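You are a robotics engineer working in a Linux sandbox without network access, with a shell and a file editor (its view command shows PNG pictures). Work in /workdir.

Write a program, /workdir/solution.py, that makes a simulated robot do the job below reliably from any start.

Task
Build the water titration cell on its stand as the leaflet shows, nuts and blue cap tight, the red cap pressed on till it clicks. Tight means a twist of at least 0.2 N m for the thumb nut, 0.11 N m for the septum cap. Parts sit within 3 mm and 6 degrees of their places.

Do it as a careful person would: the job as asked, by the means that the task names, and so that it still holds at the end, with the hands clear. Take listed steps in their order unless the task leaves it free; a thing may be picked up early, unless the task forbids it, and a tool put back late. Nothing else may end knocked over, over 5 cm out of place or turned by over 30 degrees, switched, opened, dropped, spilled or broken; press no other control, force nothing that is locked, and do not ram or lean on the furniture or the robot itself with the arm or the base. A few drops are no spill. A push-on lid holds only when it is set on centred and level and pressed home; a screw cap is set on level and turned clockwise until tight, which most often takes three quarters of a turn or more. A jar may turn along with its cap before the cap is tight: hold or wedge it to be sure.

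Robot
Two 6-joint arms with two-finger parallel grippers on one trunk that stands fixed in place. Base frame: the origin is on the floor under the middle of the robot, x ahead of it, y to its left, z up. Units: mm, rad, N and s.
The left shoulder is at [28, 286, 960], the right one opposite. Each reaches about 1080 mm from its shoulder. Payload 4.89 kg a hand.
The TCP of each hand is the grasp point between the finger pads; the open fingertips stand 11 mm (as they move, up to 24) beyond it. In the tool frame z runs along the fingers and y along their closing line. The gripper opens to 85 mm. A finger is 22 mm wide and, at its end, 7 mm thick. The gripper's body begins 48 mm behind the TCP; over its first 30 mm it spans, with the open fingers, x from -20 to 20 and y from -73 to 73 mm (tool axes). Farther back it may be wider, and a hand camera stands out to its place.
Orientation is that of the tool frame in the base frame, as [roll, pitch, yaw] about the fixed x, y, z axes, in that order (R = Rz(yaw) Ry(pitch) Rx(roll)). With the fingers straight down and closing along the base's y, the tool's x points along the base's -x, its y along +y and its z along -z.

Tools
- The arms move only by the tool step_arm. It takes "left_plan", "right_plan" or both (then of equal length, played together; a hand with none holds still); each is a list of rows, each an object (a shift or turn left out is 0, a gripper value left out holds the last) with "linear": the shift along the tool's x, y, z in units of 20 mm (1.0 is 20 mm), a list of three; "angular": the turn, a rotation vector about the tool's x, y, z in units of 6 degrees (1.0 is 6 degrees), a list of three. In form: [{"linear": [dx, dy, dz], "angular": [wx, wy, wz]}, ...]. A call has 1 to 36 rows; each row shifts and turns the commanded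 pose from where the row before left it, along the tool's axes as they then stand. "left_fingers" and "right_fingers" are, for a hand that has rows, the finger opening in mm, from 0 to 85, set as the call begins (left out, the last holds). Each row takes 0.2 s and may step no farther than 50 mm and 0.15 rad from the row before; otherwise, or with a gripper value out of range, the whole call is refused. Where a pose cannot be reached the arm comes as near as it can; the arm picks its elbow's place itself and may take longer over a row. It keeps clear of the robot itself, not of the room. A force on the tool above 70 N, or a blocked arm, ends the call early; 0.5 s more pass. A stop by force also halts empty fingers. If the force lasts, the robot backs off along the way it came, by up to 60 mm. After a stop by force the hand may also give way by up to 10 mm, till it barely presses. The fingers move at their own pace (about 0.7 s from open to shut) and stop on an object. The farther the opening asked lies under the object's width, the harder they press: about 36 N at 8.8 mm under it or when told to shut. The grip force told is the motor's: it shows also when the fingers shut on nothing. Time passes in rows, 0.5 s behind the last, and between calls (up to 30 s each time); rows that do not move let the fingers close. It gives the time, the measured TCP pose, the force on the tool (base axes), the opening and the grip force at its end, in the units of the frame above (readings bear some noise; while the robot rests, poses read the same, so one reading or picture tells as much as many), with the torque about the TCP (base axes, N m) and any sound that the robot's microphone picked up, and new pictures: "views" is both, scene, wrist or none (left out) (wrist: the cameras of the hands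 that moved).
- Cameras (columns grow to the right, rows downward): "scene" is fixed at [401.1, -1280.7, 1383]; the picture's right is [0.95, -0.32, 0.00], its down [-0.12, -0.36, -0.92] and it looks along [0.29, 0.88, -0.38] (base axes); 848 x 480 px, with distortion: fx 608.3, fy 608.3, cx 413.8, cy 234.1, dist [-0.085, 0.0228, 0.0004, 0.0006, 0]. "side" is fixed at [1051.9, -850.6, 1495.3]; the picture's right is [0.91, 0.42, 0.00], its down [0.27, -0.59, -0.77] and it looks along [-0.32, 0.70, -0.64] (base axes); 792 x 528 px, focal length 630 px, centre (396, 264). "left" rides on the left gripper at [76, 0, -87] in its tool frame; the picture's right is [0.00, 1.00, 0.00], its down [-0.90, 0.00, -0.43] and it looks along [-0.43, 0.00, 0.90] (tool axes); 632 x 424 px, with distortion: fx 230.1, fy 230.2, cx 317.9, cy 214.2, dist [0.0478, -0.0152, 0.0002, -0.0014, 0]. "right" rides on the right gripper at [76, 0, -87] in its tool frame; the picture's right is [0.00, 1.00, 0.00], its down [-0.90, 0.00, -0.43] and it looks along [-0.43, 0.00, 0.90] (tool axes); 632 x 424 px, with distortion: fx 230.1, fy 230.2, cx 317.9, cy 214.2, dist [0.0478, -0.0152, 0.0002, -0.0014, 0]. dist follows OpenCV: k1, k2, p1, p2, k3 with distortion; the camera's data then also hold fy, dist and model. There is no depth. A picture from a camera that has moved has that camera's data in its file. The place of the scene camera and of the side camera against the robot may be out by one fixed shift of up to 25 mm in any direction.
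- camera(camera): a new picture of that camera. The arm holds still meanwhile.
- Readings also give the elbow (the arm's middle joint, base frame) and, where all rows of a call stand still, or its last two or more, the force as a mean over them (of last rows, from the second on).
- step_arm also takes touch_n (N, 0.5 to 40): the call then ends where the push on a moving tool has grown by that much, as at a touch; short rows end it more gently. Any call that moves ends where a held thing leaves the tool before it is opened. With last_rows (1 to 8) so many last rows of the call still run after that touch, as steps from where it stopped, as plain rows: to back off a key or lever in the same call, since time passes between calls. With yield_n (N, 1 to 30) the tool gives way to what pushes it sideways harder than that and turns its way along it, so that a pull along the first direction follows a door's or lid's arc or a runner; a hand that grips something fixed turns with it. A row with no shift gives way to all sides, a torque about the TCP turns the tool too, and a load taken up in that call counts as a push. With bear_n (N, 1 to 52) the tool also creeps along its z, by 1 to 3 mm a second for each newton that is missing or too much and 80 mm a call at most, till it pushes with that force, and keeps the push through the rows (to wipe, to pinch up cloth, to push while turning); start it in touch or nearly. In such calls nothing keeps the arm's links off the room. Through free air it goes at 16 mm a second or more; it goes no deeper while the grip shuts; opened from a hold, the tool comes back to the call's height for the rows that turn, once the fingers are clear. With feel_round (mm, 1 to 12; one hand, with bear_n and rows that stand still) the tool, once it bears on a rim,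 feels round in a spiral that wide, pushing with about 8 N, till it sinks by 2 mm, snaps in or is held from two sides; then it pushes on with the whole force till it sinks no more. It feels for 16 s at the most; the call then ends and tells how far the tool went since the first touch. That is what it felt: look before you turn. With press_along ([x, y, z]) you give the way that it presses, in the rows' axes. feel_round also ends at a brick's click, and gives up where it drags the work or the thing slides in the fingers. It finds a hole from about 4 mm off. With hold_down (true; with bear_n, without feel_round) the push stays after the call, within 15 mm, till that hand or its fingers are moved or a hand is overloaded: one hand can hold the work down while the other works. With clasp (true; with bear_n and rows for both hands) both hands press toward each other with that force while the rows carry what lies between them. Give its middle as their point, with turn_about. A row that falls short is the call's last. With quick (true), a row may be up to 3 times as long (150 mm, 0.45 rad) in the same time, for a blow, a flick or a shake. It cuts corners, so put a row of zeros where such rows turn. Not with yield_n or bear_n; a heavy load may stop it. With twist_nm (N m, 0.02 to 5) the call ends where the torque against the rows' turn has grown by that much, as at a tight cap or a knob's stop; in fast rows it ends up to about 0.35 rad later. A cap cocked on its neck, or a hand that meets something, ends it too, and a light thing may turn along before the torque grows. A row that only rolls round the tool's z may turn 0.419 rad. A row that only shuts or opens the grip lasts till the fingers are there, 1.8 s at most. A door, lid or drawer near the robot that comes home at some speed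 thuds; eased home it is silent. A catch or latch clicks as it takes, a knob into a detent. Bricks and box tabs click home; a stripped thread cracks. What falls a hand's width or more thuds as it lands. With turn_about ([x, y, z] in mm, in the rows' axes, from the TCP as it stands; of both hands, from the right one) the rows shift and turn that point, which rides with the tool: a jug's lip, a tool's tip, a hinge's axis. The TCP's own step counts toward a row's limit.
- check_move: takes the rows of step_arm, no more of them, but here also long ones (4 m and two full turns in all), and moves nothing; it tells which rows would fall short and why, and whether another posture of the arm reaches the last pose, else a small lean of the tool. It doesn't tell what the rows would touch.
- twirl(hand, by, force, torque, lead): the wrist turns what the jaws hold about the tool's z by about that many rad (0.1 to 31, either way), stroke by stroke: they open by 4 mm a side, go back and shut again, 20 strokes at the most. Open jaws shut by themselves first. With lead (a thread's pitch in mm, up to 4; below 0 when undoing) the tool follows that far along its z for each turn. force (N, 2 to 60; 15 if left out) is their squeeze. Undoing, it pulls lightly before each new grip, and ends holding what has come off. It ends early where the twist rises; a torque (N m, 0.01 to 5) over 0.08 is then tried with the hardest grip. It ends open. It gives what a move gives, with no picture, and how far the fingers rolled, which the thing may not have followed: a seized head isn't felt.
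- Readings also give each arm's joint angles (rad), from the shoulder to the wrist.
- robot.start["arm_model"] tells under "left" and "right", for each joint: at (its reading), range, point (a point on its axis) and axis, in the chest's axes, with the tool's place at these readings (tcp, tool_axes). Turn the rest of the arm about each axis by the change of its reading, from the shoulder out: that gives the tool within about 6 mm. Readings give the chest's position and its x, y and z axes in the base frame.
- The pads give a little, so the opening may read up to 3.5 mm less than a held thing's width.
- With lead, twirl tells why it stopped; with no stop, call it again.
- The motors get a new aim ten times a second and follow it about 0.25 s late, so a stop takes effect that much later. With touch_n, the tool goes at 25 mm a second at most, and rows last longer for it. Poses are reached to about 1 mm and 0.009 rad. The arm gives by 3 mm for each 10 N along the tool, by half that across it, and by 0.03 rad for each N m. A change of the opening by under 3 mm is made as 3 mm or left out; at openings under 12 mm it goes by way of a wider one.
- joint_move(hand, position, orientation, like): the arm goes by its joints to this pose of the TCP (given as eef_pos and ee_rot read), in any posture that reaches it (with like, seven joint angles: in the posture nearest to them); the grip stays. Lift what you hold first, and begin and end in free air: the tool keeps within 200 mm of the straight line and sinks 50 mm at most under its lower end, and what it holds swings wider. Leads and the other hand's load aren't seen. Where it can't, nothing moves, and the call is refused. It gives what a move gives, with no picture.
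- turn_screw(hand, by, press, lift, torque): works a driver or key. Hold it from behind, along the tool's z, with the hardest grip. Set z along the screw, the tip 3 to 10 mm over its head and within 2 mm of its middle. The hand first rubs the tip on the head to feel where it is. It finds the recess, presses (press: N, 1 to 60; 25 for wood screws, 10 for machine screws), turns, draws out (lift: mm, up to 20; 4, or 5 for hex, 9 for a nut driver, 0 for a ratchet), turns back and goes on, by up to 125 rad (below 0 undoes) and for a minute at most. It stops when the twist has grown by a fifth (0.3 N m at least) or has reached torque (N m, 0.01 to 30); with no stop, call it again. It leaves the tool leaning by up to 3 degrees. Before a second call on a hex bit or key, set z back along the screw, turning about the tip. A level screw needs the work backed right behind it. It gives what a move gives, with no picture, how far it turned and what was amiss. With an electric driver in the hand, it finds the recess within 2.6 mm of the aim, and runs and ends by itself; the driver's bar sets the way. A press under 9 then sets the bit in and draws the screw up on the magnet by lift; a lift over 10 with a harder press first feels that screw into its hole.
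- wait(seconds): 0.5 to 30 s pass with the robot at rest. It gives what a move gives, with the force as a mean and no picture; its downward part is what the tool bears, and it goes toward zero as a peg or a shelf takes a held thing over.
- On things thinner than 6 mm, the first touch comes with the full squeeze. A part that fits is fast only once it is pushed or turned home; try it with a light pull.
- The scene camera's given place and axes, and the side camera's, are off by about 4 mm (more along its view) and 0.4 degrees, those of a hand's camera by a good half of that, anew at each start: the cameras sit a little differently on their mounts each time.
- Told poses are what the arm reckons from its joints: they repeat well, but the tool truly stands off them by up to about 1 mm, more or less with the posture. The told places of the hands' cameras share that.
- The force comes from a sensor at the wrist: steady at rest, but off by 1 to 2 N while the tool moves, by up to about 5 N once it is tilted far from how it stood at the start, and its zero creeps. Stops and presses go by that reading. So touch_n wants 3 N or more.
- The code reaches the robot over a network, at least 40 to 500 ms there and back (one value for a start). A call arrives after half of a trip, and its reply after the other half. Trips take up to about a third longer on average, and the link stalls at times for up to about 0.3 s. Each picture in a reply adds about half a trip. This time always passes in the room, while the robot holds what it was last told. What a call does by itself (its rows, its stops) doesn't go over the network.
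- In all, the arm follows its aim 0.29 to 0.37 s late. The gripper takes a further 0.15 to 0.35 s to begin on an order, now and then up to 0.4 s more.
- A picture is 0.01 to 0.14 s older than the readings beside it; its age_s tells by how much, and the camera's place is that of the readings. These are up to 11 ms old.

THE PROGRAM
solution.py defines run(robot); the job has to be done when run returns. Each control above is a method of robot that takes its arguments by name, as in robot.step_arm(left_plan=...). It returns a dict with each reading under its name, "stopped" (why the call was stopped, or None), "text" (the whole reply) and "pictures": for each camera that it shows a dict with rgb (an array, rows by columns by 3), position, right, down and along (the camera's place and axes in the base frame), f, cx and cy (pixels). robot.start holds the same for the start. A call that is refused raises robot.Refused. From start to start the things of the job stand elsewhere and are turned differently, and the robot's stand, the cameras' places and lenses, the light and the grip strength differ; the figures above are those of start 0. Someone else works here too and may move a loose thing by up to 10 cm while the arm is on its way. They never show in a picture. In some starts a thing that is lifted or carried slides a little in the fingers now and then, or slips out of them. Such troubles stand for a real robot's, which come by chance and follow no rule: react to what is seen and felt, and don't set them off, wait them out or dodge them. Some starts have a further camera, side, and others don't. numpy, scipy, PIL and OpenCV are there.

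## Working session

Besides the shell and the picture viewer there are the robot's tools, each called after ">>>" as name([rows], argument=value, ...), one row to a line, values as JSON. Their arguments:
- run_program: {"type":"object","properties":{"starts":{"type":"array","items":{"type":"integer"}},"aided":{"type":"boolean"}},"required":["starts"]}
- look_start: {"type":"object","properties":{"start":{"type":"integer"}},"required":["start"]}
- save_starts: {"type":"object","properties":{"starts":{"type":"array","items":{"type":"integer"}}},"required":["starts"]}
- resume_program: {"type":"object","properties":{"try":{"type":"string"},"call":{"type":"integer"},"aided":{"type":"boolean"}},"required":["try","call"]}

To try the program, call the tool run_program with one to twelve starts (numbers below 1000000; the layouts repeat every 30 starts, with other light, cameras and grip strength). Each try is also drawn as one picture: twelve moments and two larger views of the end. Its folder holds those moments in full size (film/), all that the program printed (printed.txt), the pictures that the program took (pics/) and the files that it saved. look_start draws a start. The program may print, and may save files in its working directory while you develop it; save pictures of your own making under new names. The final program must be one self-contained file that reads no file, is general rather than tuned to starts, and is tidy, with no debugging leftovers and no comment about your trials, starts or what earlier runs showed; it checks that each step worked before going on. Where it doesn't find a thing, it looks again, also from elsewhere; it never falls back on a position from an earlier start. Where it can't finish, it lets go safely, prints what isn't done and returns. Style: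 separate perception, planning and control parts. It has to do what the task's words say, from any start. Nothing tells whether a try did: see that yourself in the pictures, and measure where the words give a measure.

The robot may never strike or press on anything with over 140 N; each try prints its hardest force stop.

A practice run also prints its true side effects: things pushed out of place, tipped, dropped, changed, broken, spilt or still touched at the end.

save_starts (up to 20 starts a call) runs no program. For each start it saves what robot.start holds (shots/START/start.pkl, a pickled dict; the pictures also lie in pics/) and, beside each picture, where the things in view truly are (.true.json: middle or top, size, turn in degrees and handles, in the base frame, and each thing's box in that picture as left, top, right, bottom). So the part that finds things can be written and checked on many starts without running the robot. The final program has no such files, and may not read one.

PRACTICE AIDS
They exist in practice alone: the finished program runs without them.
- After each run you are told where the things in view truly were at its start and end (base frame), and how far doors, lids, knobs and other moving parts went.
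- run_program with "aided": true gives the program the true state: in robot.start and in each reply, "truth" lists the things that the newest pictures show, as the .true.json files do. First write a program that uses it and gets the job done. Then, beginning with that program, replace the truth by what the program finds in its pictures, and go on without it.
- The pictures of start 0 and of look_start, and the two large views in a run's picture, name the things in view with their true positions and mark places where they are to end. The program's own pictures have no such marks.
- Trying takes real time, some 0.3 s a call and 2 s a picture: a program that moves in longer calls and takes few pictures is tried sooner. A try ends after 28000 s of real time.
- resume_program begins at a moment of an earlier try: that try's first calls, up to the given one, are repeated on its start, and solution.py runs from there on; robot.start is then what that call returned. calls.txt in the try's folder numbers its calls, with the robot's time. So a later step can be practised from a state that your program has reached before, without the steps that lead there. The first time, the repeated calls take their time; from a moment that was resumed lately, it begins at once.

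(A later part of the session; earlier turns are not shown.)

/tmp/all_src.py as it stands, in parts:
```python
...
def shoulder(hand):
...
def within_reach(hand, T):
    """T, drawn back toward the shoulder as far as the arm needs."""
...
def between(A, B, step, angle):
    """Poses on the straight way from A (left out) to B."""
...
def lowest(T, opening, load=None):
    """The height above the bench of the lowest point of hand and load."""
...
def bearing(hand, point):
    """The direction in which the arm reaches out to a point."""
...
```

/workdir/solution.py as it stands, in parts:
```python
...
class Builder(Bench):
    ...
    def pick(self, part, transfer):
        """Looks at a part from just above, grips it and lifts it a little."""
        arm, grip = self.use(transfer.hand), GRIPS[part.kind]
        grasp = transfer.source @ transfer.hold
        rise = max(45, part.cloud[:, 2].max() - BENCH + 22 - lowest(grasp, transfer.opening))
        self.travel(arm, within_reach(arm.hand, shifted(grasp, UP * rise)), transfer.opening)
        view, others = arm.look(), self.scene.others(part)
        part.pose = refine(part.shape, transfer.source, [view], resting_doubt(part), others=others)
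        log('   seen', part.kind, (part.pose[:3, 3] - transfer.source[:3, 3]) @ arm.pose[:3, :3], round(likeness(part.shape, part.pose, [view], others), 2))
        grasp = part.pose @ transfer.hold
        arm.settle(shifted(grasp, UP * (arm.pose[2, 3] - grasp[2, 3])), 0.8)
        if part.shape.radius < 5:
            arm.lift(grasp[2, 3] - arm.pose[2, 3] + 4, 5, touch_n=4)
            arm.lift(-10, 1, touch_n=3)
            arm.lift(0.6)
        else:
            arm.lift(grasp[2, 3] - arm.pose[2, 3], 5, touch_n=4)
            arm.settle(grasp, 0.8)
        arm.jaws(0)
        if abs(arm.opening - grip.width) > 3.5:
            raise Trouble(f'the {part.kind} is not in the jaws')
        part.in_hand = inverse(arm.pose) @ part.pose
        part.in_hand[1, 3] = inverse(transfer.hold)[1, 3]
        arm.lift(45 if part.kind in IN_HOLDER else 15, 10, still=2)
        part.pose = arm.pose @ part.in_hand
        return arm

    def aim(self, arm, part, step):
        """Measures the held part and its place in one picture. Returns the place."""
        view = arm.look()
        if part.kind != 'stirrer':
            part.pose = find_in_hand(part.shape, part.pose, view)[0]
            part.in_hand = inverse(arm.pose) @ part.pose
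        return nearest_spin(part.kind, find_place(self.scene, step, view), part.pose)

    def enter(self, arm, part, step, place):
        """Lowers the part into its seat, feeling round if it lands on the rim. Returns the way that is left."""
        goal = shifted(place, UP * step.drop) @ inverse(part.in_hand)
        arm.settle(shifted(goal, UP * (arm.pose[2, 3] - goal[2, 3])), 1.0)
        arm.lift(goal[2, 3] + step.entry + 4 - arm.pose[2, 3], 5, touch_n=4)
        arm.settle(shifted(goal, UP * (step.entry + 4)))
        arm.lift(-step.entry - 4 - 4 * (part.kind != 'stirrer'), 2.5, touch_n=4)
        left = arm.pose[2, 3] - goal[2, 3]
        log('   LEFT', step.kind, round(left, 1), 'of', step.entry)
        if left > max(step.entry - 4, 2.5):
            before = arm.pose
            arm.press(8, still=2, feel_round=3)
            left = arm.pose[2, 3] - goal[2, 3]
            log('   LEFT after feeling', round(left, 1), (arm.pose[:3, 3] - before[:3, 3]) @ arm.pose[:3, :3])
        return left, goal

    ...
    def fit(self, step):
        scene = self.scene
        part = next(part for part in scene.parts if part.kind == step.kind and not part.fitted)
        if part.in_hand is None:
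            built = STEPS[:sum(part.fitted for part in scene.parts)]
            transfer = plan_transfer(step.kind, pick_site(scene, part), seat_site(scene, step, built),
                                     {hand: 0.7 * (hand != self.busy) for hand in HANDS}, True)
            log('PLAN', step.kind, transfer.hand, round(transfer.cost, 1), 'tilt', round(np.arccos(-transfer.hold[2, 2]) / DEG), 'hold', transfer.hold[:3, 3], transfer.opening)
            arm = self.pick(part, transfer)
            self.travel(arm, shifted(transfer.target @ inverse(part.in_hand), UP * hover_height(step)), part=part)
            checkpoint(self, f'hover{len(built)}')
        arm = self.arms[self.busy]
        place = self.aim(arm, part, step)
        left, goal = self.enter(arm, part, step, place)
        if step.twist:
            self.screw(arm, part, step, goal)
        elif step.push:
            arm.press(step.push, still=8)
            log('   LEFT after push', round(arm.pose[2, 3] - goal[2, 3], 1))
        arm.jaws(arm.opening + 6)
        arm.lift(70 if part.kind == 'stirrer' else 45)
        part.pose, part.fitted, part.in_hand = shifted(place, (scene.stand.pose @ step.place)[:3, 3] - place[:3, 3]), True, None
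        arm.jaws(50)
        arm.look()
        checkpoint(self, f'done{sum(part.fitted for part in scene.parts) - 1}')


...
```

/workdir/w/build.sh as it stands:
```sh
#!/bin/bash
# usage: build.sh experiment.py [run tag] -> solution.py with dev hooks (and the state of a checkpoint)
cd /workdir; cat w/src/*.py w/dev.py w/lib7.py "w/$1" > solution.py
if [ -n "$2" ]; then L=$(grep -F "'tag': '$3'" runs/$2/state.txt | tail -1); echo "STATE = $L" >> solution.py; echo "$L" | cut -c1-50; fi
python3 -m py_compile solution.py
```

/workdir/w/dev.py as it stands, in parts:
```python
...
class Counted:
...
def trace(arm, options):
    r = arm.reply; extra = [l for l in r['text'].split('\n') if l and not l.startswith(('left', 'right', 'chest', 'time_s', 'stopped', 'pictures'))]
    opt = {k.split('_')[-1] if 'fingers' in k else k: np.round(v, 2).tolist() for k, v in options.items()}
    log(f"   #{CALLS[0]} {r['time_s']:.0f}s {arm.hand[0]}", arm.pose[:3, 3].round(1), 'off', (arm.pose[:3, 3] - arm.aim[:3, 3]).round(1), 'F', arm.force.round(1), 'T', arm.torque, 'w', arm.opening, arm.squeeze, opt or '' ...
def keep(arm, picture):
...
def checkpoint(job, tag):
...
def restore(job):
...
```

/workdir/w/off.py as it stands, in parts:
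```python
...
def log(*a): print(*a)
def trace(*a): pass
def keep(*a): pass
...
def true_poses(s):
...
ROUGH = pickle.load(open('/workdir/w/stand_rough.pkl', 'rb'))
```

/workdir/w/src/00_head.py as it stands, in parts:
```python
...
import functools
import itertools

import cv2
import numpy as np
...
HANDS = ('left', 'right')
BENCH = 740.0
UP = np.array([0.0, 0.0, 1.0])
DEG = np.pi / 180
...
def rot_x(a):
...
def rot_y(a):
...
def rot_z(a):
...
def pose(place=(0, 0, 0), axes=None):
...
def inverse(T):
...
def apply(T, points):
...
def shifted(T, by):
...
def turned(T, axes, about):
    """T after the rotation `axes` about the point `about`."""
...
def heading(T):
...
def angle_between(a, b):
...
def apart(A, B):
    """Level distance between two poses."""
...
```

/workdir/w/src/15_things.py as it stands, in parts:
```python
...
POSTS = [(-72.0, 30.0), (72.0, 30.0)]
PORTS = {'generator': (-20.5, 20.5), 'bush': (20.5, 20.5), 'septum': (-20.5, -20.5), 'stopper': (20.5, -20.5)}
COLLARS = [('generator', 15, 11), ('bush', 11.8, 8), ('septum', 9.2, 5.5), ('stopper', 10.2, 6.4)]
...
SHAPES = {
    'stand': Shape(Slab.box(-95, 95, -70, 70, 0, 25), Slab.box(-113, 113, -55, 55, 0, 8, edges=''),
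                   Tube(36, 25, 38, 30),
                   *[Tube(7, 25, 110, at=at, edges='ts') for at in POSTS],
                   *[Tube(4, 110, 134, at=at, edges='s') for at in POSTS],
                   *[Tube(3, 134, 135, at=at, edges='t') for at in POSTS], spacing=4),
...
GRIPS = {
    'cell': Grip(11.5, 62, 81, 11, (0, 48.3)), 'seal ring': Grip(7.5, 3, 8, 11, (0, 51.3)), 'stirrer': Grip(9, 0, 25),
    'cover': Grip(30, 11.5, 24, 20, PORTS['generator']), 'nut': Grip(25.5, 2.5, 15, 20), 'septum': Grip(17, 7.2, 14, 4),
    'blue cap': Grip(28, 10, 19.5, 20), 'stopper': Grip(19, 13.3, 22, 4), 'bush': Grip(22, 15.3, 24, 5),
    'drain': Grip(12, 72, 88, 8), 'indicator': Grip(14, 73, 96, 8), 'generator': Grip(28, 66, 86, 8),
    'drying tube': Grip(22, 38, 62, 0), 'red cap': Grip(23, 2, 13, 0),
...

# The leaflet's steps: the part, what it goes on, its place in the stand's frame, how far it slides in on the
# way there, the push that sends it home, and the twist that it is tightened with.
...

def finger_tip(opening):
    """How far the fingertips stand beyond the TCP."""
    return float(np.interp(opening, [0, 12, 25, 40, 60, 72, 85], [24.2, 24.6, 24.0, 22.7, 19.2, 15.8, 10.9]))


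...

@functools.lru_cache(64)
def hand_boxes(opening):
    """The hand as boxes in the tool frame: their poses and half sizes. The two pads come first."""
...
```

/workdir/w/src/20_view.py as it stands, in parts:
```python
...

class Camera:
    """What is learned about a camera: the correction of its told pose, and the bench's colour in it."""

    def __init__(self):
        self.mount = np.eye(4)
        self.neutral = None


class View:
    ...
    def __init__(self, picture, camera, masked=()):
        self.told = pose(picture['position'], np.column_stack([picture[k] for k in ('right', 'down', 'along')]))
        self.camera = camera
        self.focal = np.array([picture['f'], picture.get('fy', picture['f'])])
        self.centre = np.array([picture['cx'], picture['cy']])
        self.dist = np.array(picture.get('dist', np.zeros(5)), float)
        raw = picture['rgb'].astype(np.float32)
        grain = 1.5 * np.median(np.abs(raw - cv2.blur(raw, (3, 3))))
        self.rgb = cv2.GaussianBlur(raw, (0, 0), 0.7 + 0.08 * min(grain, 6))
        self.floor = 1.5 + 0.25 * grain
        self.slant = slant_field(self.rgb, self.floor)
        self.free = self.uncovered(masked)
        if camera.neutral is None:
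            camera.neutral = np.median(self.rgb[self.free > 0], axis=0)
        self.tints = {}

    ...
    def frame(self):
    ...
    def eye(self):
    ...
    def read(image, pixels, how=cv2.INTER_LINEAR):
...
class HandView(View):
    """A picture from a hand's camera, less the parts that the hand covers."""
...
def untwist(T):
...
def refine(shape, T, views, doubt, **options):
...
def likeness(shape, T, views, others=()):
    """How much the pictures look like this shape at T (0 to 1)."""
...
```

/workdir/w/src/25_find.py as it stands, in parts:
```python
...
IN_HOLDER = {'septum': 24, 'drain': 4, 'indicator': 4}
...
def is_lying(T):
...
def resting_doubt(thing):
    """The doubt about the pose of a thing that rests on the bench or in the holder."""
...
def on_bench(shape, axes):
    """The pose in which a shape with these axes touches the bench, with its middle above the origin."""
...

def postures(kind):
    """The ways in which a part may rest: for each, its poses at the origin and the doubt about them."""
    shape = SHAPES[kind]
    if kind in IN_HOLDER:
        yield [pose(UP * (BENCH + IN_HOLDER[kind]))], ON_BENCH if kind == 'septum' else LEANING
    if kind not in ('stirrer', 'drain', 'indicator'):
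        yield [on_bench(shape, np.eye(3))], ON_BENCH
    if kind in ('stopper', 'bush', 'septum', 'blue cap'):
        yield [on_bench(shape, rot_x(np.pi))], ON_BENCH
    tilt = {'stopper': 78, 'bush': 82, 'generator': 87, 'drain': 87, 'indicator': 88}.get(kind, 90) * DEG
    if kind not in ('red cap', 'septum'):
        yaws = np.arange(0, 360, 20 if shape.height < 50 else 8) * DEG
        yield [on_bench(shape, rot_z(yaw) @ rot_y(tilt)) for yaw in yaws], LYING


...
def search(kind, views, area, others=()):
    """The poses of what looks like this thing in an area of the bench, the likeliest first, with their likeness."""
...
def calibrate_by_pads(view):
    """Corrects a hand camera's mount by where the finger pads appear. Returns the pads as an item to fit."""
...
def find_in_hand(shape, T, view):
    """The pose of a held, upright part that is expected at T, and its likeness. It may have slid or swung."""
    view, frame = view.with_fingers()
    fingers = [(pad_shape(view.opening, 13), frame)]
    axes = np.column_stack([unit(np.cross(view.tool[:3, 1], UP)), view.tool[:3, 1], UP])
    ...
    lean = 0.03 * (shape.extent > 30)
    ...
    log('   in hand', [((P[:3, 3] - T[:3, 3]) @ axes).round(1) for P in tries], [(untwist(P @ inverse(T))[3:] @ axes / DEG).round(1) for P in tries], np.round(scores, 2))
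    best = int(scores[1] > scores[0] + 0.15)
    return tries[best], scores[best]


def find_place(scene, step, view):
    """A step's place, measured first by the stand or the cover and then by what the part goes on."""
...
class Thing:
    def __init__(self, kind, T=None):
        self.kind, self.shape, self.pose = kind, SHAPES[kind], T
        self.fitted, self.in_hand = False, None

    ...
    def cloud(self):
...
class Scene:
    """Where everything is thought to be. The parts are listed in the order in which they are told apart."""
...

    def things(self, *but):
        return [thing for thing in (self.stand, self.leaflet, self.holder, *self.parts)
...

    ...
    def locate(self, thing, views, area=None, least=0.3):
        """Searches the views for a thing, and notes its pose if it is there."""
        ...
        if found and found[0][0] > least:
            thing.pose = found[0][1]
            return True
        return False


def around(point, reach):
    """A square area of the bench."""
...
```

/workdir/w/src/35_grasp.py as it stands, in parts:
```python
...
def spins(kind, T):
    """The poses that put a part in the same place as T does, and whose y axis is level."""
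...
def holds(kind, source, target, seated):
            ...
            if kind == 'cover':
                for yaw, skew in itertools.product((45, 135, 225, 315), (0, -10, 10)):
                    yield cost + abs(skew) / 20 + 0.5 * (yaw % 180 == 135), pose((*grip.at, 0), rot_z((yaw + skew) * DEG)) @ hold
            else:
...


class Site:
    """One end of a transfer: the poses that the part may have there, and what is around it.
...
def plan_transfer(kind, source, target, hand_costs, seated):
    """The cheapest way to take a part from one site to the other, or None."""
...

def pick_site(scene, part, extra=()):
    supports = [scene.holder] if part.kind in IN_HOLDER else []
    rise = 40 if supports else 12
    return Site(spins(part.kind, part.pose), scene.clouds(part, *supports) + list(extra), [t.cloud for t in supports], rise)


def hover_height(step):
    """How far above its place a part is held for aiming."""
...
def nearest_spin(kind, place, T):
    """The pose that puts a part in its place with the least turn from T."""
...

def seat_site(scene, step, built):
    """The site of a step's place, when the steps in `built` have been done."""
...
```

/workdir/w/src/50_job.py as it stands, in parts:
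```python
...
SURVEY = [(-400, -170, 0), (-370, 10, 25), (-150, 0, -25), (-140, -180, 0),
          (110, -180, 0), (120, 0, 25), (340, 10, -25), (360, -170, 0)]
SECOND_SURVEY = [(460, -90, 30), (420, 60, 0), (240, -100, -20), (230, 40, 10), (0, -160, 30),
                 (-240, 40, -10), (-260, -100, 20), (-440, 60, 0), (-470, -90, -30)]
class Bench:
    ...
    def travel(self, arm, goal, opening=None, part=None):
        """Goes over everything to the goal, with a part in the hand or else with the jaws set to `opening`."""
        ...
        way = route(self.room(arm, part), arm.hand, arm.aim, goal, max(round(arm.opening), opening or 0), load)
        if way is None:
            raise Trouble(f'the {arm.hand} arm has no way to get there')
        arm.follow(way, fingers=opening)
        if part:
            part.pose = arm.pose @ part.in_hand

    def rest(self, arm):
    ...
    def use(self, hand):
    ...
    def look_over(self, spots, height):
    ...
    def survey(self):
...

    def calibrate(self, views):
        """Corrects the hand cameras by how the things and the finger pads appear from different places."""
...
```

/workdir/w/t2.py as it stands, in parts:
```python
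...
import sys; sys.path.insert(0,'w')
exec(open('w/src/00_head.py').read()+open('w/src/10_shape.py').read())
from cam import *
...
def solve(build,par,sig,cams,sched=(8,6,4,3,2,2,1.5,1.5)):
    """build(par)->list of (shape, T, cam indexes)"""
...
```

View /workdir/w/a.png

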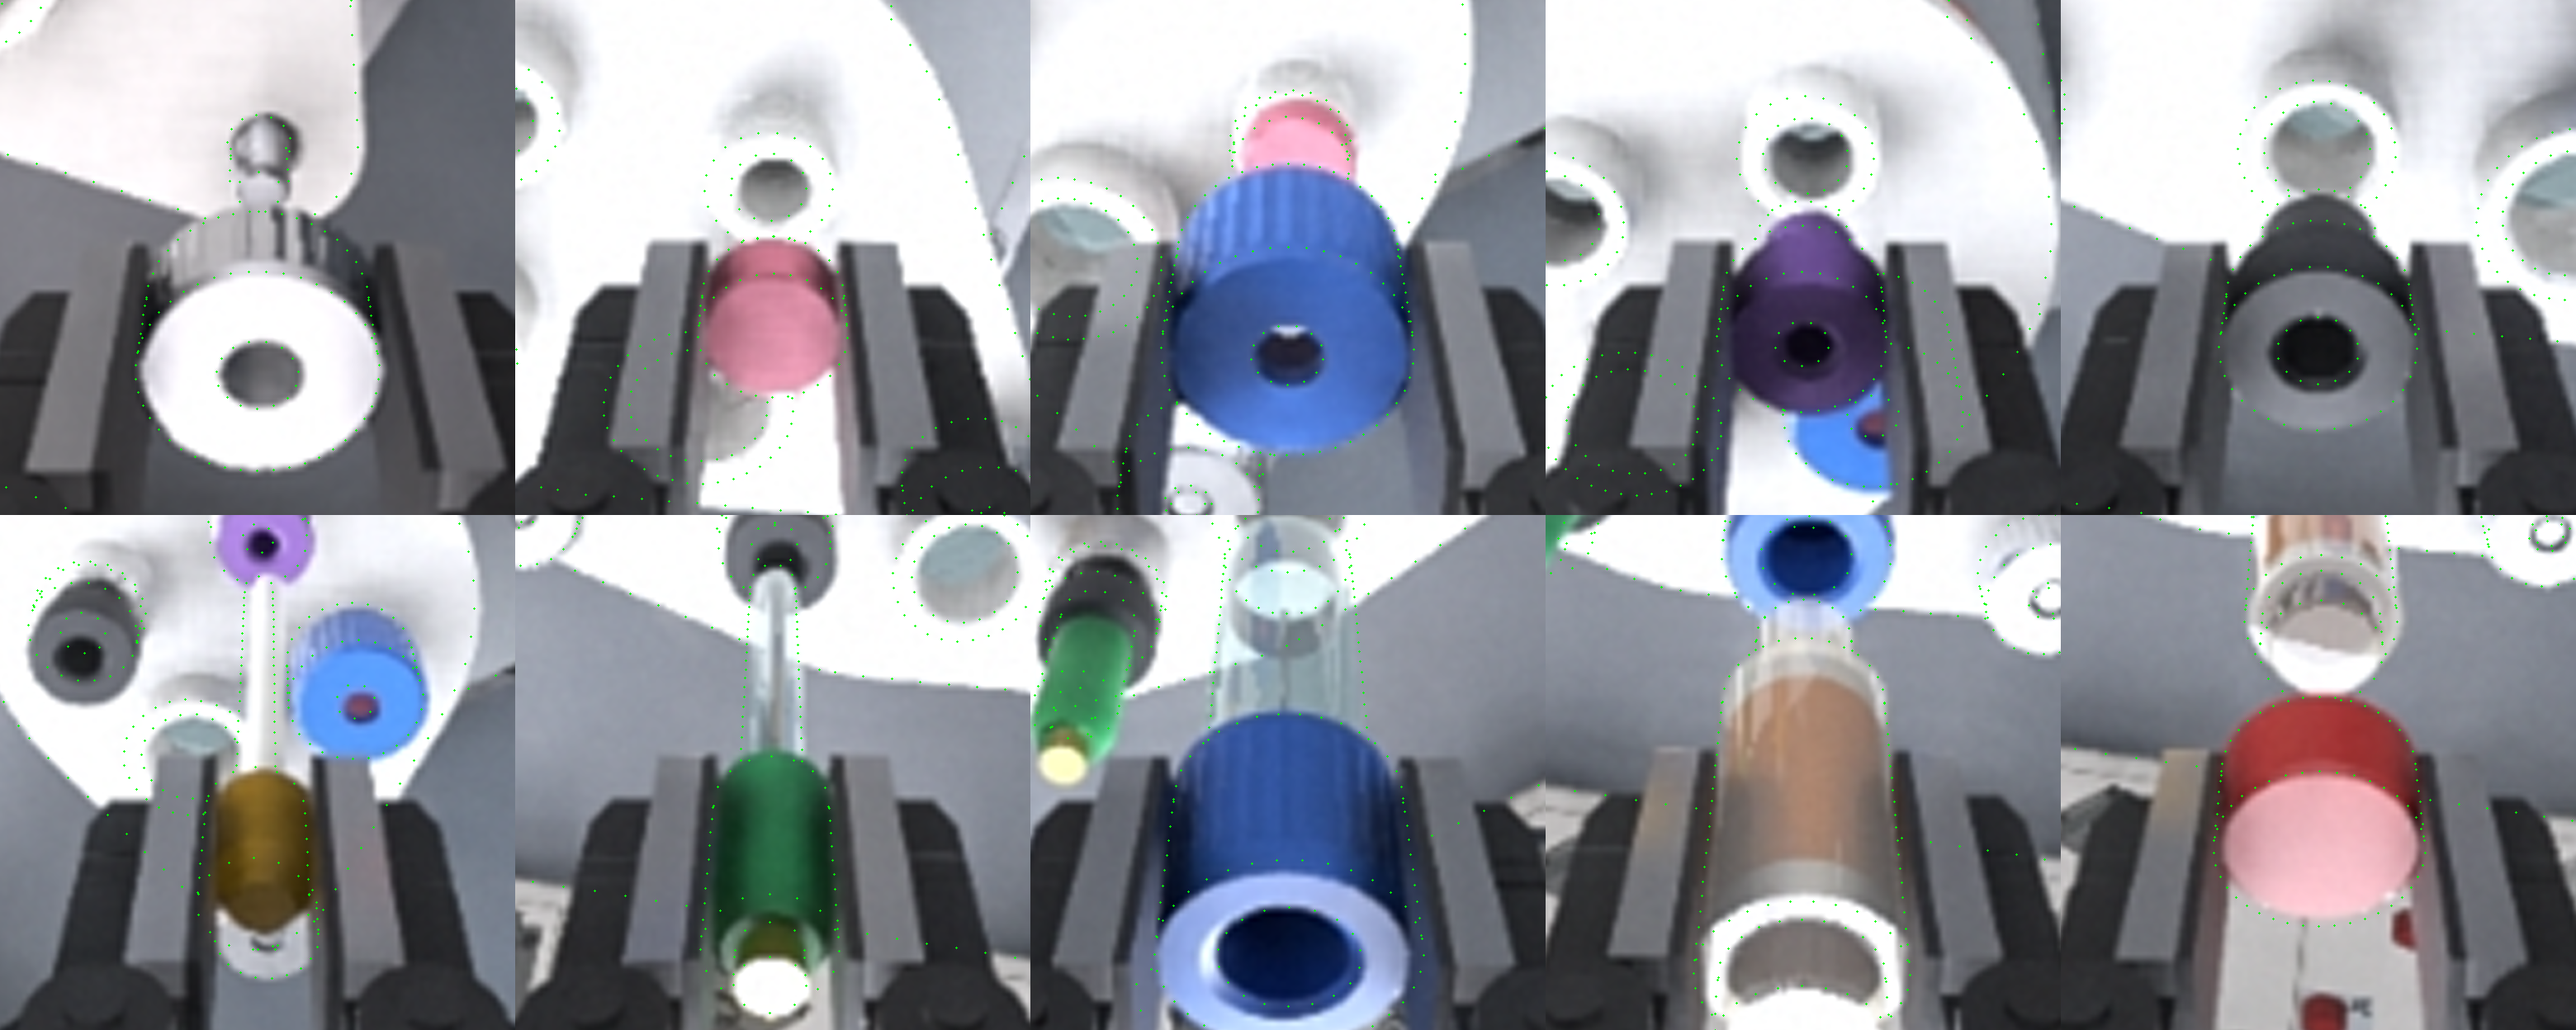

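```bash
cd /workdir/w; cat > src/40_arm.py <<'E'


# ======================================================================================================
# Control
# ======================================================================================================

class Trouble(Exception):
    """A step did not go as planned."""


class Arm:
    """One arm with its gripper and camera. `aim` follows the pose that the robot was last told."""

    GIVE = np.array([0.2, 0.2, 0.35])  # mm per N along the tool's axes

    def __init__(self, robot, hand):
        self.robot, self.hand = robot, hand
        self.camera, self.pads = Camera(), None
        self.take(robot.start)
        self.aim = self.pose
        self.from_camera = inverse(camera_pose(robot.start['pictures'][hand])) @ self.pose
        self.clicked = False

    def take(self, reply):
        self.reply = reply
        self.pose = pose(reply[self.hand + '_eef_pos'],
                         Rotation.from_euler('xyz', reply[self.hand + '_ee_rot']).as_matrix())
        self.opening = reply[self.hand + '_grip_width']
        self.force = np.array(reply.get(self.hand + '_mean force', reply[self.hand + '_wrist_force']), float)
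        self.torque = np.array(reply[self.hand + '_torque'], float)

    def play(self, poses, still=0, fingers=None, **options):
        """Runs through the poses, one row each; returns why it was stopped, or None."""
        poses = list(poses)
        poses += [poses[-1] if poses else self.aim] * still
        if fingers is not None:
            options[self.hand + '_fingers'] = float(np.clip(fingers, 0, 85))
        for first in range(0, len(poses), 36):
            part = poses[first:first + 36]
            steps = [untwist(inverse(A) @ B) for A, B in zip([self.aim] + part, part)]
            rows = [{'linear': (s[:3] / 20).tolist(), 'angular': (s[3:] / (6 * DEG)).tolist()} for s in steps]
            self.take(self.robot.step_arm(**{self.hand + '_plan': rows}, **options))
            self.clicked |= bool(re.search('heard:.*(click|snap)', self.reply['text']))
            self.aim = part[-1]
            trace(self, options)
            if self.reply['stopped']:
                self.aim = self.pose
                return self.reply['stopped']
        return None

    def line(self, goal, step, **options):
        return self.play(between(self.aim, goal, step, 0.13), **options)

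    def follow(self, poses, **options):
        """A move through free air. If the arm falls a little short, it is sent on to the last pose."""
        goal = poses[-1]
        for _ in range(3):
            stopped = self.play([T for A, B in zip([self.aim] + poses, poses) for T in between(A, B, 48, 0.145)],
                                still=2, **options)
            short = np.linalg.norm(self.pose[:3, 3] - goal[:3, 3])
            self.aim = self.pose
            if stopped or short > 40:
                raise Trouble(f'the {self.hand} arm did not get through: {stopped or "it fell short"}')
            if short < 3:
                return
            poses = between(self.aim, goal, 5, 0.05)

    def rise(self, by, **options):
        """Straight up, as far as the arm reaches."""
        self.follow([within_reach(self.hand, T) for T in between(self.aim, shifted(self.aim, UP * by), 12, 1)], **options)

    def settle(self, goal, within=0.5):
        """A short, careful move through free air, corrected till the measured pose is the goal."""
        for _ in range(2):
            off = untwist(inverse(self.pose) @ goal)
            if np.linalg.norm(off[:3]) < within and np.linalg.norm(off[3:]) < 0.007:
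                return
            if self.line(self.aim @ inverse(self.pose) @ goal, 5, still=1, touch_n=6):
                raise Trouble(f'the {self.hand} hand met something')

    def lower(self, height, step=5.0, touch=4):
        """Straight down to this height of the TCP, or to a touch. Returns whether it was stopped."""
        return bool(self.line(shifted(self.aim, UP * (height - self.pose[2, 3])), step, touch_n=touch))

    def give(self, force):
        """How far the arm gives under a force."""
        axes = self.pose[:3, :3]
        return axes @ (self.GIVE * (force @ axes))

    def feel_round(self, width, force):
        """Feels for a hole under the held part, and pushes the part in."""
        self.play([], still=2, feel_round=width, bear_n=force, press_along=(-UP @ self.aim[:3, :3]).tolist())
        self.aim = self.pose

    def push(self, force, zero, floor):
        """From a touch, pushes straight down with this force, but no deeper than the height `floor`."""
        for _ in range(8):
            missing = UP * force - (self.force - zero)
            if missing[2] < 0.1 * force or self.pose[2, 3] < floor:
                break
            missing *= min(1, 25 / missing[2])
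            if self.line(shifted(self.aim, -self.give(missing)), 1.5, still=3):
                break

    def ease(self, zero):
        """Takes the load off the hand without moving it."""
        self.line(shifted(self.aim, self.give(self.force - zero)), 3)

    def jaws(self, opening):
        self.play([], still=4, fingers=opening)
        if opening and self.opening < opening - 2:
            self.play([], still=5)

    def look(self):
        picture = self.robot.camera(camera=self.hand)['pictures'][self.hand]
        self.pose = camera_pose(picture) @ self.from_camera
        view = HandView(picture, self.camera, self.pose, self.opening)
        if self.pads is None:
            self.pads = calibrate_by_pads(view)
            view = HandView(picture, self.camera, self.pose, self.opening)
        keep(self, picture)
        return view
E
cat > src/55_build.py <<'E'


class Handler(Bench):
    """Picks parts up and sets them down."""

    def hand_costs(self):
        return {hand: 0.7 * (hand != self.busy) for hand in HANDS}

    def pick(self, part, transfer):
        """Looks at a part from just above, grips it and lifts it a little."""
        arm = self.use(transfer.hand)
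        grasp = transfer.source @ transfer.hold
        rise = max(45, part.cloud[:, 2].max() - BENCH + 22 - lowest(grasp, transfer.opening))
        self.travel(arm, within_reach(arm.hand, shifted(grasp, UP * rise)), transfer.opening)
        view, others = arm.look(), self.scene.others(part)
        seen = refine(part.shape, transfer.source, [view], resting_doubt(part), others=others)
        log('   seen', part.kind, (seen[:3, 3] - transfer.source[:3, 3]) @ arm.pose[:3, :3], round(likeness(part.shape, seen, [view], others), 2))
        part.sure = False
        if likeness(part.shape, seen, [view], others) < 0.3 or apart(seen, transfer.source) > 5:
            raise Trouble(f'the {part.kind} is not where it was')
        part.pose = min(spins(part.kind, seen), key=lambda T: angle_between(T[:3, 1], seen[:3, 1]))
        grasp = part.pose @ transfer.hold
        arm.settle(shifted(grasp, UP * (arm.pose[2, 3] - grasp[2, 3])), 0.8)
        if arm.lower(grasp[2, 3] + 4):
            raise Trouble(f'the fingers met something above the {part.kind}')
        arm.settle(shifted(grasp, UP * 4), 0.8)
        thin = is_lying(part.pose) and part.shape.radius < 8
        if arm.lower(grasp[2, 3] - 6 * thin, 1.5, 3):
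            if arm.pose[2, 3] > grasp[2, 3] + 2.5:
                raise Trouble(f'the fingers met something beside the {part.kind}')
            arm.line(shifted(arm.aim, UP * 0.6), 1)
        arm.jaws(0)
        part.in_hand = inverse(arm.pose) @ part.pose
        part.in_hand[1, 3] = inverse(transfer.hold)[1, 3]
        self.check_grip(arm, part)
        arm.rise(45 if part.kind in IN_HOLDER else 15)
        self.check_grip(arm, part)
        return arm

    @staticmethod
    def check_grip(arm, part):
        if abs(arm.opening - GRIPS[part.kind].width) > 3.5:
            raise Trouble(f'the {part.kind} is not in the jaws')
        part.pose = arm.pose @ part.in_hand

    def let_go(self, arm, part, rise=45):
        part.pose, part.in_hand = arm.pose @ part.in_hand, None
        arm.jaws(arm.opening + 6)
        arm.rise(rise)

    def set_down(self, arm, part, target):
        goal = target @ inverse(part.in_hand)
        self.travel(arm, shifted(goal, UP * 25), part=part)
        self.check_grip(arm, part)
        arm.lower(goal[2, 3] - 6, 2.5, 3)
        self.let_go(arm, part)
        part.pose = target

    def stage(self, part):
        """Moves a part to a free spot of the bench, turning it upright or a quarter of the way there."""
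        transfer = plan_staging(self.scene, part, self.hand_costs())
        if transfer is None:
            raise Trouble(f'there is no way to grip the {part.kind}')
        log('STAGE', part.kind, transfer.hand, round(transfer.cost, 1), transfer.target[:3, 3], transfer.target[2, 2], [round(np.arccos(-(T @ transfer.hold)[2, 2]) / DEG) for T in transfer[3:5]])
        self.set_down(self.pick(part, transfer), part, transfer.target)


class Builder(Handler):
    """Fits the parts one by one."""

    def fetch(self, part, step):
        """Brings a part to just above its place."""
        scene = self.scene
        for _ in range(4):
            if not part.sure:
                self.find(part)
            transfer = plan_transfer(step.kind, pick_site(scene, part), seat_site(scene, step), self.hand_costs(), True)
            if transfer:
                log('PLAN', step.kind, transfer.hand, round(transfer.cost, 1), 'tilt', round(np.arccos(-(transfer.target @ transfer.hold)[2, 2]) / DEG), 'hold', transfer.hold[:3, 3], transfer.opening)
                arm = self.pick(part, transfer)
                self.travel(arm, shifted(transfer.target @ inverse(part.in_hand), UP * hover_height(step)), part=part)
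                self.check_grip(arm, part)
                return
            self.stage(part)
        raise Trouble(f'the {part.kind} could not be stood up')

    def aim(self, arm, part, step):
        """Measures the held part and its place in one picture. Returns the place."""
        view = arm.look()
        if part.kind != 'stirrer':
            part.pose = find_in_hand(part.shape, arm.pose @ part.in_hand, view)[0]
            part.in_hand = inverse(arm.pose) @ part.pose
        return nearest_spin(part.kind, find_place(self.scene, step, view), part.pose)

    def enter(self, arm, part, step):
        """Lowers the held part into its seat, feeling round if it catches. Returns its place."""
        for attempt in range(3):
            place = self.aim(arm, part, step)
            goal = shifted(place, UP * step.drop) @ inverse(part.in_hand)
            home, zero = goal[2, 3], arm.force
            arm.settle(shifted(goal, UP * (arm.pose[2, 3] - home)), 1.0)
            if not arm.lower(home + step.entry + 4):
                arm.settle(shifted(goal, UP * (step.entry + 4)))
                arm.lower(home - 4 * (part.kind != 'stirrer'), 2.5)
            log('   LEFT', step.kind, round(arm.pose[2, 3] - home, 1), 'of', step.entry)
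            if arm.pose[2, 3] - home > step.thread + 2.5 and not step.drop:
                before = arm.pose
                arm.feel_round(3 + attempt, 14 if step.push else 8)
                log('   LEFT after feeling', round(arm.pose[2, 3] - home, 1), (arm.pose[:3, 3] - before[:3, 3]) @ arm.pose[:3, :3])
                if np.linalg.norm(arm.force - zero) > 3:
                    arm.ease(zero)
            self.check_grip(arm, part)
            if arm.pose[2, 3] - home < max(step.thread + 2.5, min(step.entry - 2.5, 15) * bool(step.push)):
                return place
            arm.rise(home + hover_height(step) - arm.pose[2, 3])
        raise Trouble(f'the {part.kind} does not go in')

    def screw(self, arm, part, step, place):
        """Turns the held part clockwise, a quarter turn at a time, till it is tight."""
        start, axis = arm.pose, apply(arm.pose, part.in_hand[:3, 3])
        home = (place @ inverse(part.in_hand))[2, 3]
        opening = GRIPS[part.kind].width + 7
        for stroke in range(int(4 * step.thread / step.pitch) + 10):
            way = [turned(start, rot_z(-a), axis) for a in np.linspace(0, np.pi / 2, 12)]
            zero, slack = arm.force, arm.torque
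            if stroke:
                arm.aim = arm.pose
                arm.play(way[-1:] * 3 + way[::-1], still=2, fingers=opening)
                zero, slack = arm.force, arm.torque
                arm.jaws(0)
            push = -UP * 1.5 * (stroke < 4)
            stopped = arm.play([shifted(T, push) for T in way], twist_nm=0.5 * step.twist)
            log('  stroke', stroke, 'left', round(arm.pose[2, 3] - home, 1), 'Tz', arm.torque[2], arm.force - zero, stopped)
            if stopped or arm.torque[2] - slack[2] > 0.4 * step.twist:
                for _ in range(40):
                    arm.line(turned(arm.aim, rot_z(-3 * DEG), axis), 5, still=1)
                    twist = (arm.torque - slack + np.cross(arm.pose[:3, 3] - axis, arm.force - zero) / 1000)[2]
                    log('    twist', round(twist, 3), round((heading(arm.pose) - heading(start)) / DEG % 360 - 360, 1))
                    if twist > step.twist:
                        return
                    if (heading(start) - heading(arm.pose)) % (2 * np.pi) > 100 * DEG:
                        break
            off_centre = np.linalg.solve(np.eye(2) - rot_z(-np.pi / 2)[:2, :2], arm.give(arm.force - zero)[:2])
            shift = np.r_[0.6 * off_centre, max(-step.pitch / 4, home - start[2, 3])]
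            start, axis = shifted(start, shift), axis + shift
        raise Trouble(f'the {part.kind} does not get tight')

    def press(self, arm, part, place, force):
        """Presses on the part's top with the fingertips. Returns how much too high it then stands."""
        opening, axes = 6 * (part.kind == 'generator'), arm.aim[:3, :3]
        goal = pose(apply(place, UP * part.shape.height) - axes @ lowest_tip(axes), axes)
        arm.jaws(opening)
        arm.settle(shifted(goal, UP * (arm.pose[2, 3] - goal[2, 3])), 1.0)
        zero = arm.force
        arm.lower(goal[2, 3] - 5, 2.5)
        log('   TOP', part.kind, round(arm.pose[2, 3] - goal[2, 3], 1))
        if force:
            arm.push(force, zero, goal[2, 3] - 4)
        height = arm.pose[2, 3] - goal[2, 3]
        log('   TOP pressed', round(height, 1), arm.force - zero, arm.clicked)
        if force:
            arm.ease(zero)
        arm.rise(30)
        return height

    def fit(self, step):
        scene = self.scene
        part = next(part for part in scene.parts if part.kind == step.kind and not part.fitted)
        if part.in_hand is None:
            self.fetch(part, step)
            checkpoint(self, f'hover{sum(part.fitted for part in scene.parts)}')
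        arm = self.arms[self.busy]
        arm.clicked = False
        place = self.enter(arm, part, step)
        if step.twist:
            self.screw(arm, part, step, place)
        self.let_go(arm, part, 70 if part.kind == 'stirrer' else 45)
        part.pose, part.fitted = shifted(place, (scene.stand.pose @ step.place)[:3, 3] - place[:3, 3]), True
        if step.push or step.twist:
            self.press(arm, part, place, step.push)
        arm.jaws(50)
        arm.look()
        checkpoint(self, f'done{sum(part.fitted for part in scene.parts) - 1}')

    def recover(self):
        arm = self.arms[self.busy]
        for part in self.scene.parts:
            if part.in_hand is not None:
                if arm.opening > GRIPS[part.kind].width - 3.5:
                    raise
                part.pose, part.in_hand, part.sure = None, None, False
        arm.jaws(arm.opening + 6)
        arm.rise(45)

    def build(self):
        for step in STEPS[sum(p.fitted for p in self.scene.parts):]:
            for attempt in range(4):
                try:
                    self.fit(step)
                    break
                except Trouble as trouble:
                    log('TROUBLE', trouble)
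                    self.recover()
            else:
                return
E
python3 - <<'E'
p='src/00_head.py'; s=open(p).read(); s=s.replace("import itertools\n","import itertools\nimport re\n"); open(p,'w').write(s)
p='src/20_view.py'; s=open(p).read()
s=s.replace("""        self.told = pose(picture['position'], np.column_stack([picture[k] for k in ('right', 'down', 'along')]))
""","""        self.told = camera_pose(picture)
""").replace('''class Camera:''','''def camera_pose(picture):
    axes = np.column_stack([picture[k] for k in ('right', 'down', 'along')])
    return pose(picture['position'], Rotation.from_matrix(axes).as_matrix())


class Camera:''')
open(p,'w').write(s)
p='src/15_things.py'; s=open(p).read()
a=s.index("# The leaflet's steps"); b=s.index("def finger_tip")
s=s[:a]+'''# The leaflet's steps: the part, what it goes on, its place in the stand's frame and how far it slides in on the way
# there; the push that sends it home; the twist that makes it tight, with its thread's length and pitch; and how far
# above its place it has to be let go.
Step = collections.namedtuple('Step', 'kind host place entry push twist thread pitch drop', defaults=(0,) * 5)
STEPS = [
    Step('cell', 'stand', pose((0, 0, 25)), 13),
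    Step('seal ring', 'cell', pose((0, 0, 102)), 4, drop=2),
    Step('stirrer', 'cell', pose((-12.5, 0, 34), rot_y(np.pi / 2)), 0, drop=32),
    Step('cover', 'stand', pose((0, 0, 110)), 25),
    *[Step('nut', 'stud', pose((*post, 120)), 15, twist=0.33, thread=8, pitch=1.25) for post in POSTS],
    Step('septum', 'cover', pose((*PORTS['septum'], 128)), 6, push=20),
    Step('blue cap', 'septum', pose((*PORTS['septum'], 125)), 17, twist=0.2, thread=8, pitch=2.7),
    Step('stopper', 'cover', pose((*PORTS['stopper'], 122)), 12, push=50),
    Step('bush', 'cover', pose((*PORTS['bush'], 120)), 14, push=50),
    Step('drain', 'stopper', pose((*PORTS['stopper'], 74)), 70, push=25),
    Step('indicator', 'bush', pose((*PORTS['bush'], 74)), 70, push=25),
    Step('generator', 'cover', pose((*PORTS['generator'], 72)), 62, push=25),
    Step('drying tube', 'generator', pose((*PORTS['generator'], 142)), 16, push=25),
    Step('red cap', 'drying tube', pose((*PORTS['generator'], 204)), 8, push=50),
]


'''+s[b:]
s=s.replace('''@functools.lru_cache(64)
def hand_boxes''','''def lowest_tip(axes):
    """The point of the shut fingertips that touches a level face, in the tool frame."""
    lean = np.clip(-axes[2, 0], -0.9, 0.9)
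    return np.array([6 * np.clip(lean / 0.05, -1, 1) + 5 * lean, 0, finger_tip(0) - 5 + 5 * np.sqrt(1 - lean ** 2)])


@functools.lru_cache(64)
def hand_boxes''')
open(p,'w').write(s)
p='src/25_find.py'; s=open(p).read()
s=s.replace("self.fitted, self.in_hand = False, None","self.sure, self.fitted, self.in_hand = False, False, None")
s=s.replace("            thing.pose = found[0][1]\n","            thing.pose, thing.sure = found[0][1], True\n")
s=s.replace("best = int(scores[1] > scores[0] + 0.15)","best = int(scores[1] > scores[0] + 0.2)")
open(p,'w').write(s)
p='src/35_grasp.py'; s=open(p).read()
s=s.replace("itertools.product((45, 135, 225, 315), (0, -10, 10))","itertools.product((45, 135, 225, 315), (0,))")
s=s.replace("""                for yaw, skew in itertools.product((45, 135, 225, 315), (0,)):
                    yield cost + abs(skew) / 20 + 0.5 * (yaw % 180 == 135), pose((*grip.at, 0), rot_z((yaw + skew) * DEG)) @ hold
""","""                for yaw in (45, 135, 225, 315):
                    yield cost, pose((*grip.at, 0), rot_z(yaw * DEG)) @ hold
""")
a=s.index("def seat_site(")
s=s[:a]+'''def seat_site(scene, step):
    """The site of a step's place."""
    place = shifted(scene.stand.pose @ step.place, UP * step.drop)
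    poses = spins(step.kind, place)
    if step.kind == 'stirrer':
        poses += spins(step.kind, turned(place, rot_z(np.pi), apply(place, SHAPES['stirrer'].middle)))
    supports = [part for part in scene.parts if part.fitted and part.kind in ('cover', step.host)]
    return Site(poses, scene.clouds(scene.part_for(step), *supports), [part.cloud for part in supports],
                hover_height(step), 6 if step.twist else 0)


def free_spots(scene, part, count=6):
    """Spots on the bench that have room around them and are easy to reach, the best first."""
    grid = apply(scene.stand.pose, [(x, y, 0) for x in range(-480, 481, 30) for y in range(-180, 121, 30)])
    points = np.vstack([cloud[::4] for cloud in scene.clouds(part)])
    room = (cdist(grid[:, :2], points[:, :2]) - 0.5 * np.minimum(points[:, 2] - BENCH, 120)).min(1)
    reach = np.min([np.abs(np.linalg.norm((grid - shoulder(hand))[:, :2], axis=1) - 700) for hand in HANDS], 0)
    merit = np.minimum(room, 110) - 0.15 * reach - 0.03 * np.linalg.norm(grid - part.middle, axis=1)
    spots = []
    for spot in grid[np.argsort(-merit)]:
        if len(spots) < count and all(np.linalg.norm(spot - other) > 70 for other in spots):
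            spots.append(spot * (1, 1, 0))
    return spots


def plan_staging(scene, part, hand_costs):
    """A way to stand a part on a free spot or, failing that, to lay it there so that it can be stood up; or None."""
    kind, source, clouds = part.kind, pick_site(scene, part), scene.clouds(part)
    spots = free_spots(scene, part)

    def site(T):
        return Site(spins(kind, T), clouds, [], 30)

    def stand_up(source, spot):
        return plan_transfer(kind, source, site(shifted(on_bench(part.shape, np.eye(3)), spot)), hand_costs, False)

    for spot in spots if kind != 'stirrer' else ():
        transfer = stand_up(source, spot)
        if transfer:
            return transfer
    for spot, hand in itertools.product(spots, HANDS):
        T = shifted(on_bench(part.shape, rot_z(bearing(hand, spot) + np.pi) @ rot_y(lying_tilt(kind))), spot)
        transfer = plan_transfer(kind, source, site(T), hand_costs, False)
        if transfer and (kind == 'stirrer' or stand_up(site(T), spot)):
            return transfer
    return None
'''
s=s.replace('''def pick_site(scene, part, extra=()):''','''def pick_site(scene, part):''').replace(" + list(extra), [t.cloud",", [t.cloud")
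open(p,'w').write(s)
p='src/25_find.py'; s=open(p).read()
s=s.replace("""    tilt = {'stopper': 78, 'bush': 82, 'generator': 87, 'drain': 87, 'indicator': 88}.get(kind, 90) * DEG
""","").replace("rot_y(tilt)) for yaw in yaws]","rot_y(lying_tilt(kind))) for yaw in yaws]")
s=s.replace('''def postures(kind):''','''def lying_tilt(kind):
    return {'stopper': 78, 'bush': 82, 'generator': 87, 'drain': 87, 'indicator': 88}.get(kind, 90) * DEG


def postures(kind):''')
s=s.replace('''    def things(self, *but):''','''    def part_for(self, step):
        return next(part for part in self.parts if part.kind == step.kind and not part.fitted)

    def things(self, *but):''')
open(p,'w').write(s)
p='src/50_job.py'; s=open(p).read()
s=s.replace('''    def calibrate(self''','''    def find(self, part):
        """Looks for a part round where it last was, then all over the bench, then from other places."""
        scene, last = self.scene, part.pose
        part.pose = None
        if last is not None:
            x, y, _ = apply(inverse(scene.stand.pose), apply(last, part.shape.middle))
            views = self.look_over([(x + dx, min(y, 30) + dy, yaw) for dx, dy, yaw in ((50, -30, 20), (-50, 20, -20))], 290)
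            if scene.locate(part, views, around(last[:3, 3], 140), 0.35):
                return
        for spots in (SURVEY, SECOND_SURVEY):
            if scene.locate(part, self.look_over(spots, 320)):
                return
        raise Trouble(f'the {part.kind} cannot be found')

    def calibrate(self''')
s=s.replace("""        if way is None:
            raise Trouble(f'the {arm.hand} arm has no way to get there')
        arm.follow(way, fingers=opening)
        if part:
            part.pose = arm.pose @ part.in_hand
""","""        if way is None:
            raise Trouble(f'the {arm.hand} arm has no way to get there')
        arm.follow(way, fingers=opening)
""")
open(p,'w').write(s)
p='dev.py'; s=open(p).read()
s=s.replace("arm.opening, arm.squeeze,","arm.opening, r[arm.hand + '_grip_force'],").replace("(r['stopped'] or '')[:200]","(r['stopped'] or '').split(';')[0].replace('the force on the tool changed by as much as was asked', 'touch')[:160]")
open(p,'w').write(s)
E
sed -i 's/        part = next(part for part in scene.parts if part.kind == step.kind and not part.fitted)/        part = scene.part_for(step)/' src/55_build.py
cat > t16.py <<'E'
from off import *
def scene_of(s):
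    sc=Scene(); S=ROUGH[s].copy(); 
    if s!=25: S=pose((round((S[0,3]-20)/50)*50+20,round((S[1,3]-20)/50)*50+20,740),rot_z(-np.pi/2))
    else: S=pose((594,-495,740),rot_z(-135*DEG))
    sc.stand.pose=S; sc.leaflet.pose=S@pose((0,225,0),rot_x(64*DEG)); TP=true_poses(s)
    for t in [sc.holder]+sc.parts:
        for i,(k,T,tl) in enumerate(TP):
            if k==t.kind: t.pose=T; del TP[i]; break
    if sc.holder.pose is None:
        T=sc['indicator'].pose; sc.holder.pose=T@pose((-23,-24,-4))
    return sc
def tilts(tr): return '/'.join(f'{np.arcsin(-(T@tr.hold)[2,0])/DEG:.0f}' for T in (tr.source,tr.target))
if __name__=='__main__':
  for s in ([int(a) for a in sys.argv[1:]] or range(30)):
    sc=scene_of(s); line=f'{s}:'; t0=time.time(); HC={'left':0,'right':0}
    for i,st in enumerate(STEPS):
        p=sc.part_for(st)
        if p.pose is None: line+=' ?'
        else:
          for n in range(4):
            tr=plan_transfer(st.kind,pick_site(sc,p),seat_site(sc,st),HC,True)
            if tr:
                T=tr.target@tr.hold; a=np.arcsin(-T[2,0])/DEG
                if abs(a)>20 or tr.cost>7: line+=f" {st.kind[:4]}:{tr.hand[0]}{a:.0f}"+(f'({tr.cost:.0f})' if tr.cost>7 else '')
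                break
            tr=plan_staging(sc,p,HC)
            if not tr: line+=f' {st.kind[:4].upper()}:NONE'+('' if p.pose[2,2]>.9 else '*'); break
            line+=f' [{st.kind[:4]} {p.pose[2,2]:.0f}>{tr.target[2,2]:.0f} {tr.hand[0]}{tilts(tr)} ({tr.cost:.0f})]'; p.pose=tr.target
        p.pose=sc.stand.pose@st.place; p.fitted=True
    print(line,f'{time.time()-t0:.0f}s',flush=True)
E
cat > exp11.py <<'E'
def run(robot):
    job = Builder(Counted(robot))
    if not restore(job):
        job.survey(); checkpoint(job, 'survey')
    job.build()
E
./build.sh exp11.py; (python3 t16.py $(seq 0 14) > /tmp/a.txt 2>&1 & python3 t16.py $(seq 15 29) > /tmp/b.txt 2>&1; wait); cat /tmp/a.txt /tmp/b.txt
```

```text
0: nut:r22 dryi:r-22(11) 3s
1: 2s
2: 2s
3: STIR:NONE* nut:r30 6s
4: 2s
5: nut:r22 2s
6: STOP:NONE* 2s
7: BUSH:NONE* 3s
8: BUSH:NONE 11s
9: BUSH:NONE* 2s
10: 2s
11: 2s
12: [bush 1>1 r15/15 (7)] 6s
13: nut:r30 [dryi 0>1 l38/-52 (5)] 2s
14: 2s
15: 2s
16: 2s
17: [dryi 1>0 r-52/38 (9)] [dryi 0>1 l38/-52 (5)] 12s
18: [dryi 0>1 r45/-45 (5)] 2s
19: stir:r-8(10) [dryi 0>0 r-0/-0 (2)] [dryi 0>1 r-52/38 (5)] 2s
20: [dryi 0>0 r-0/-0 (2)] [dryi 0>1 l38/-52 (5)] 2s
21: 2s
22: NUT:NONE 25s
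23: red :r30 2s
24: 2s
25: blue:r-30 4s
26: 2s
27: BUSH:NONE* DRYI:NONE* 9s
28: BUSH:NONE* 2s
29: 2s
```

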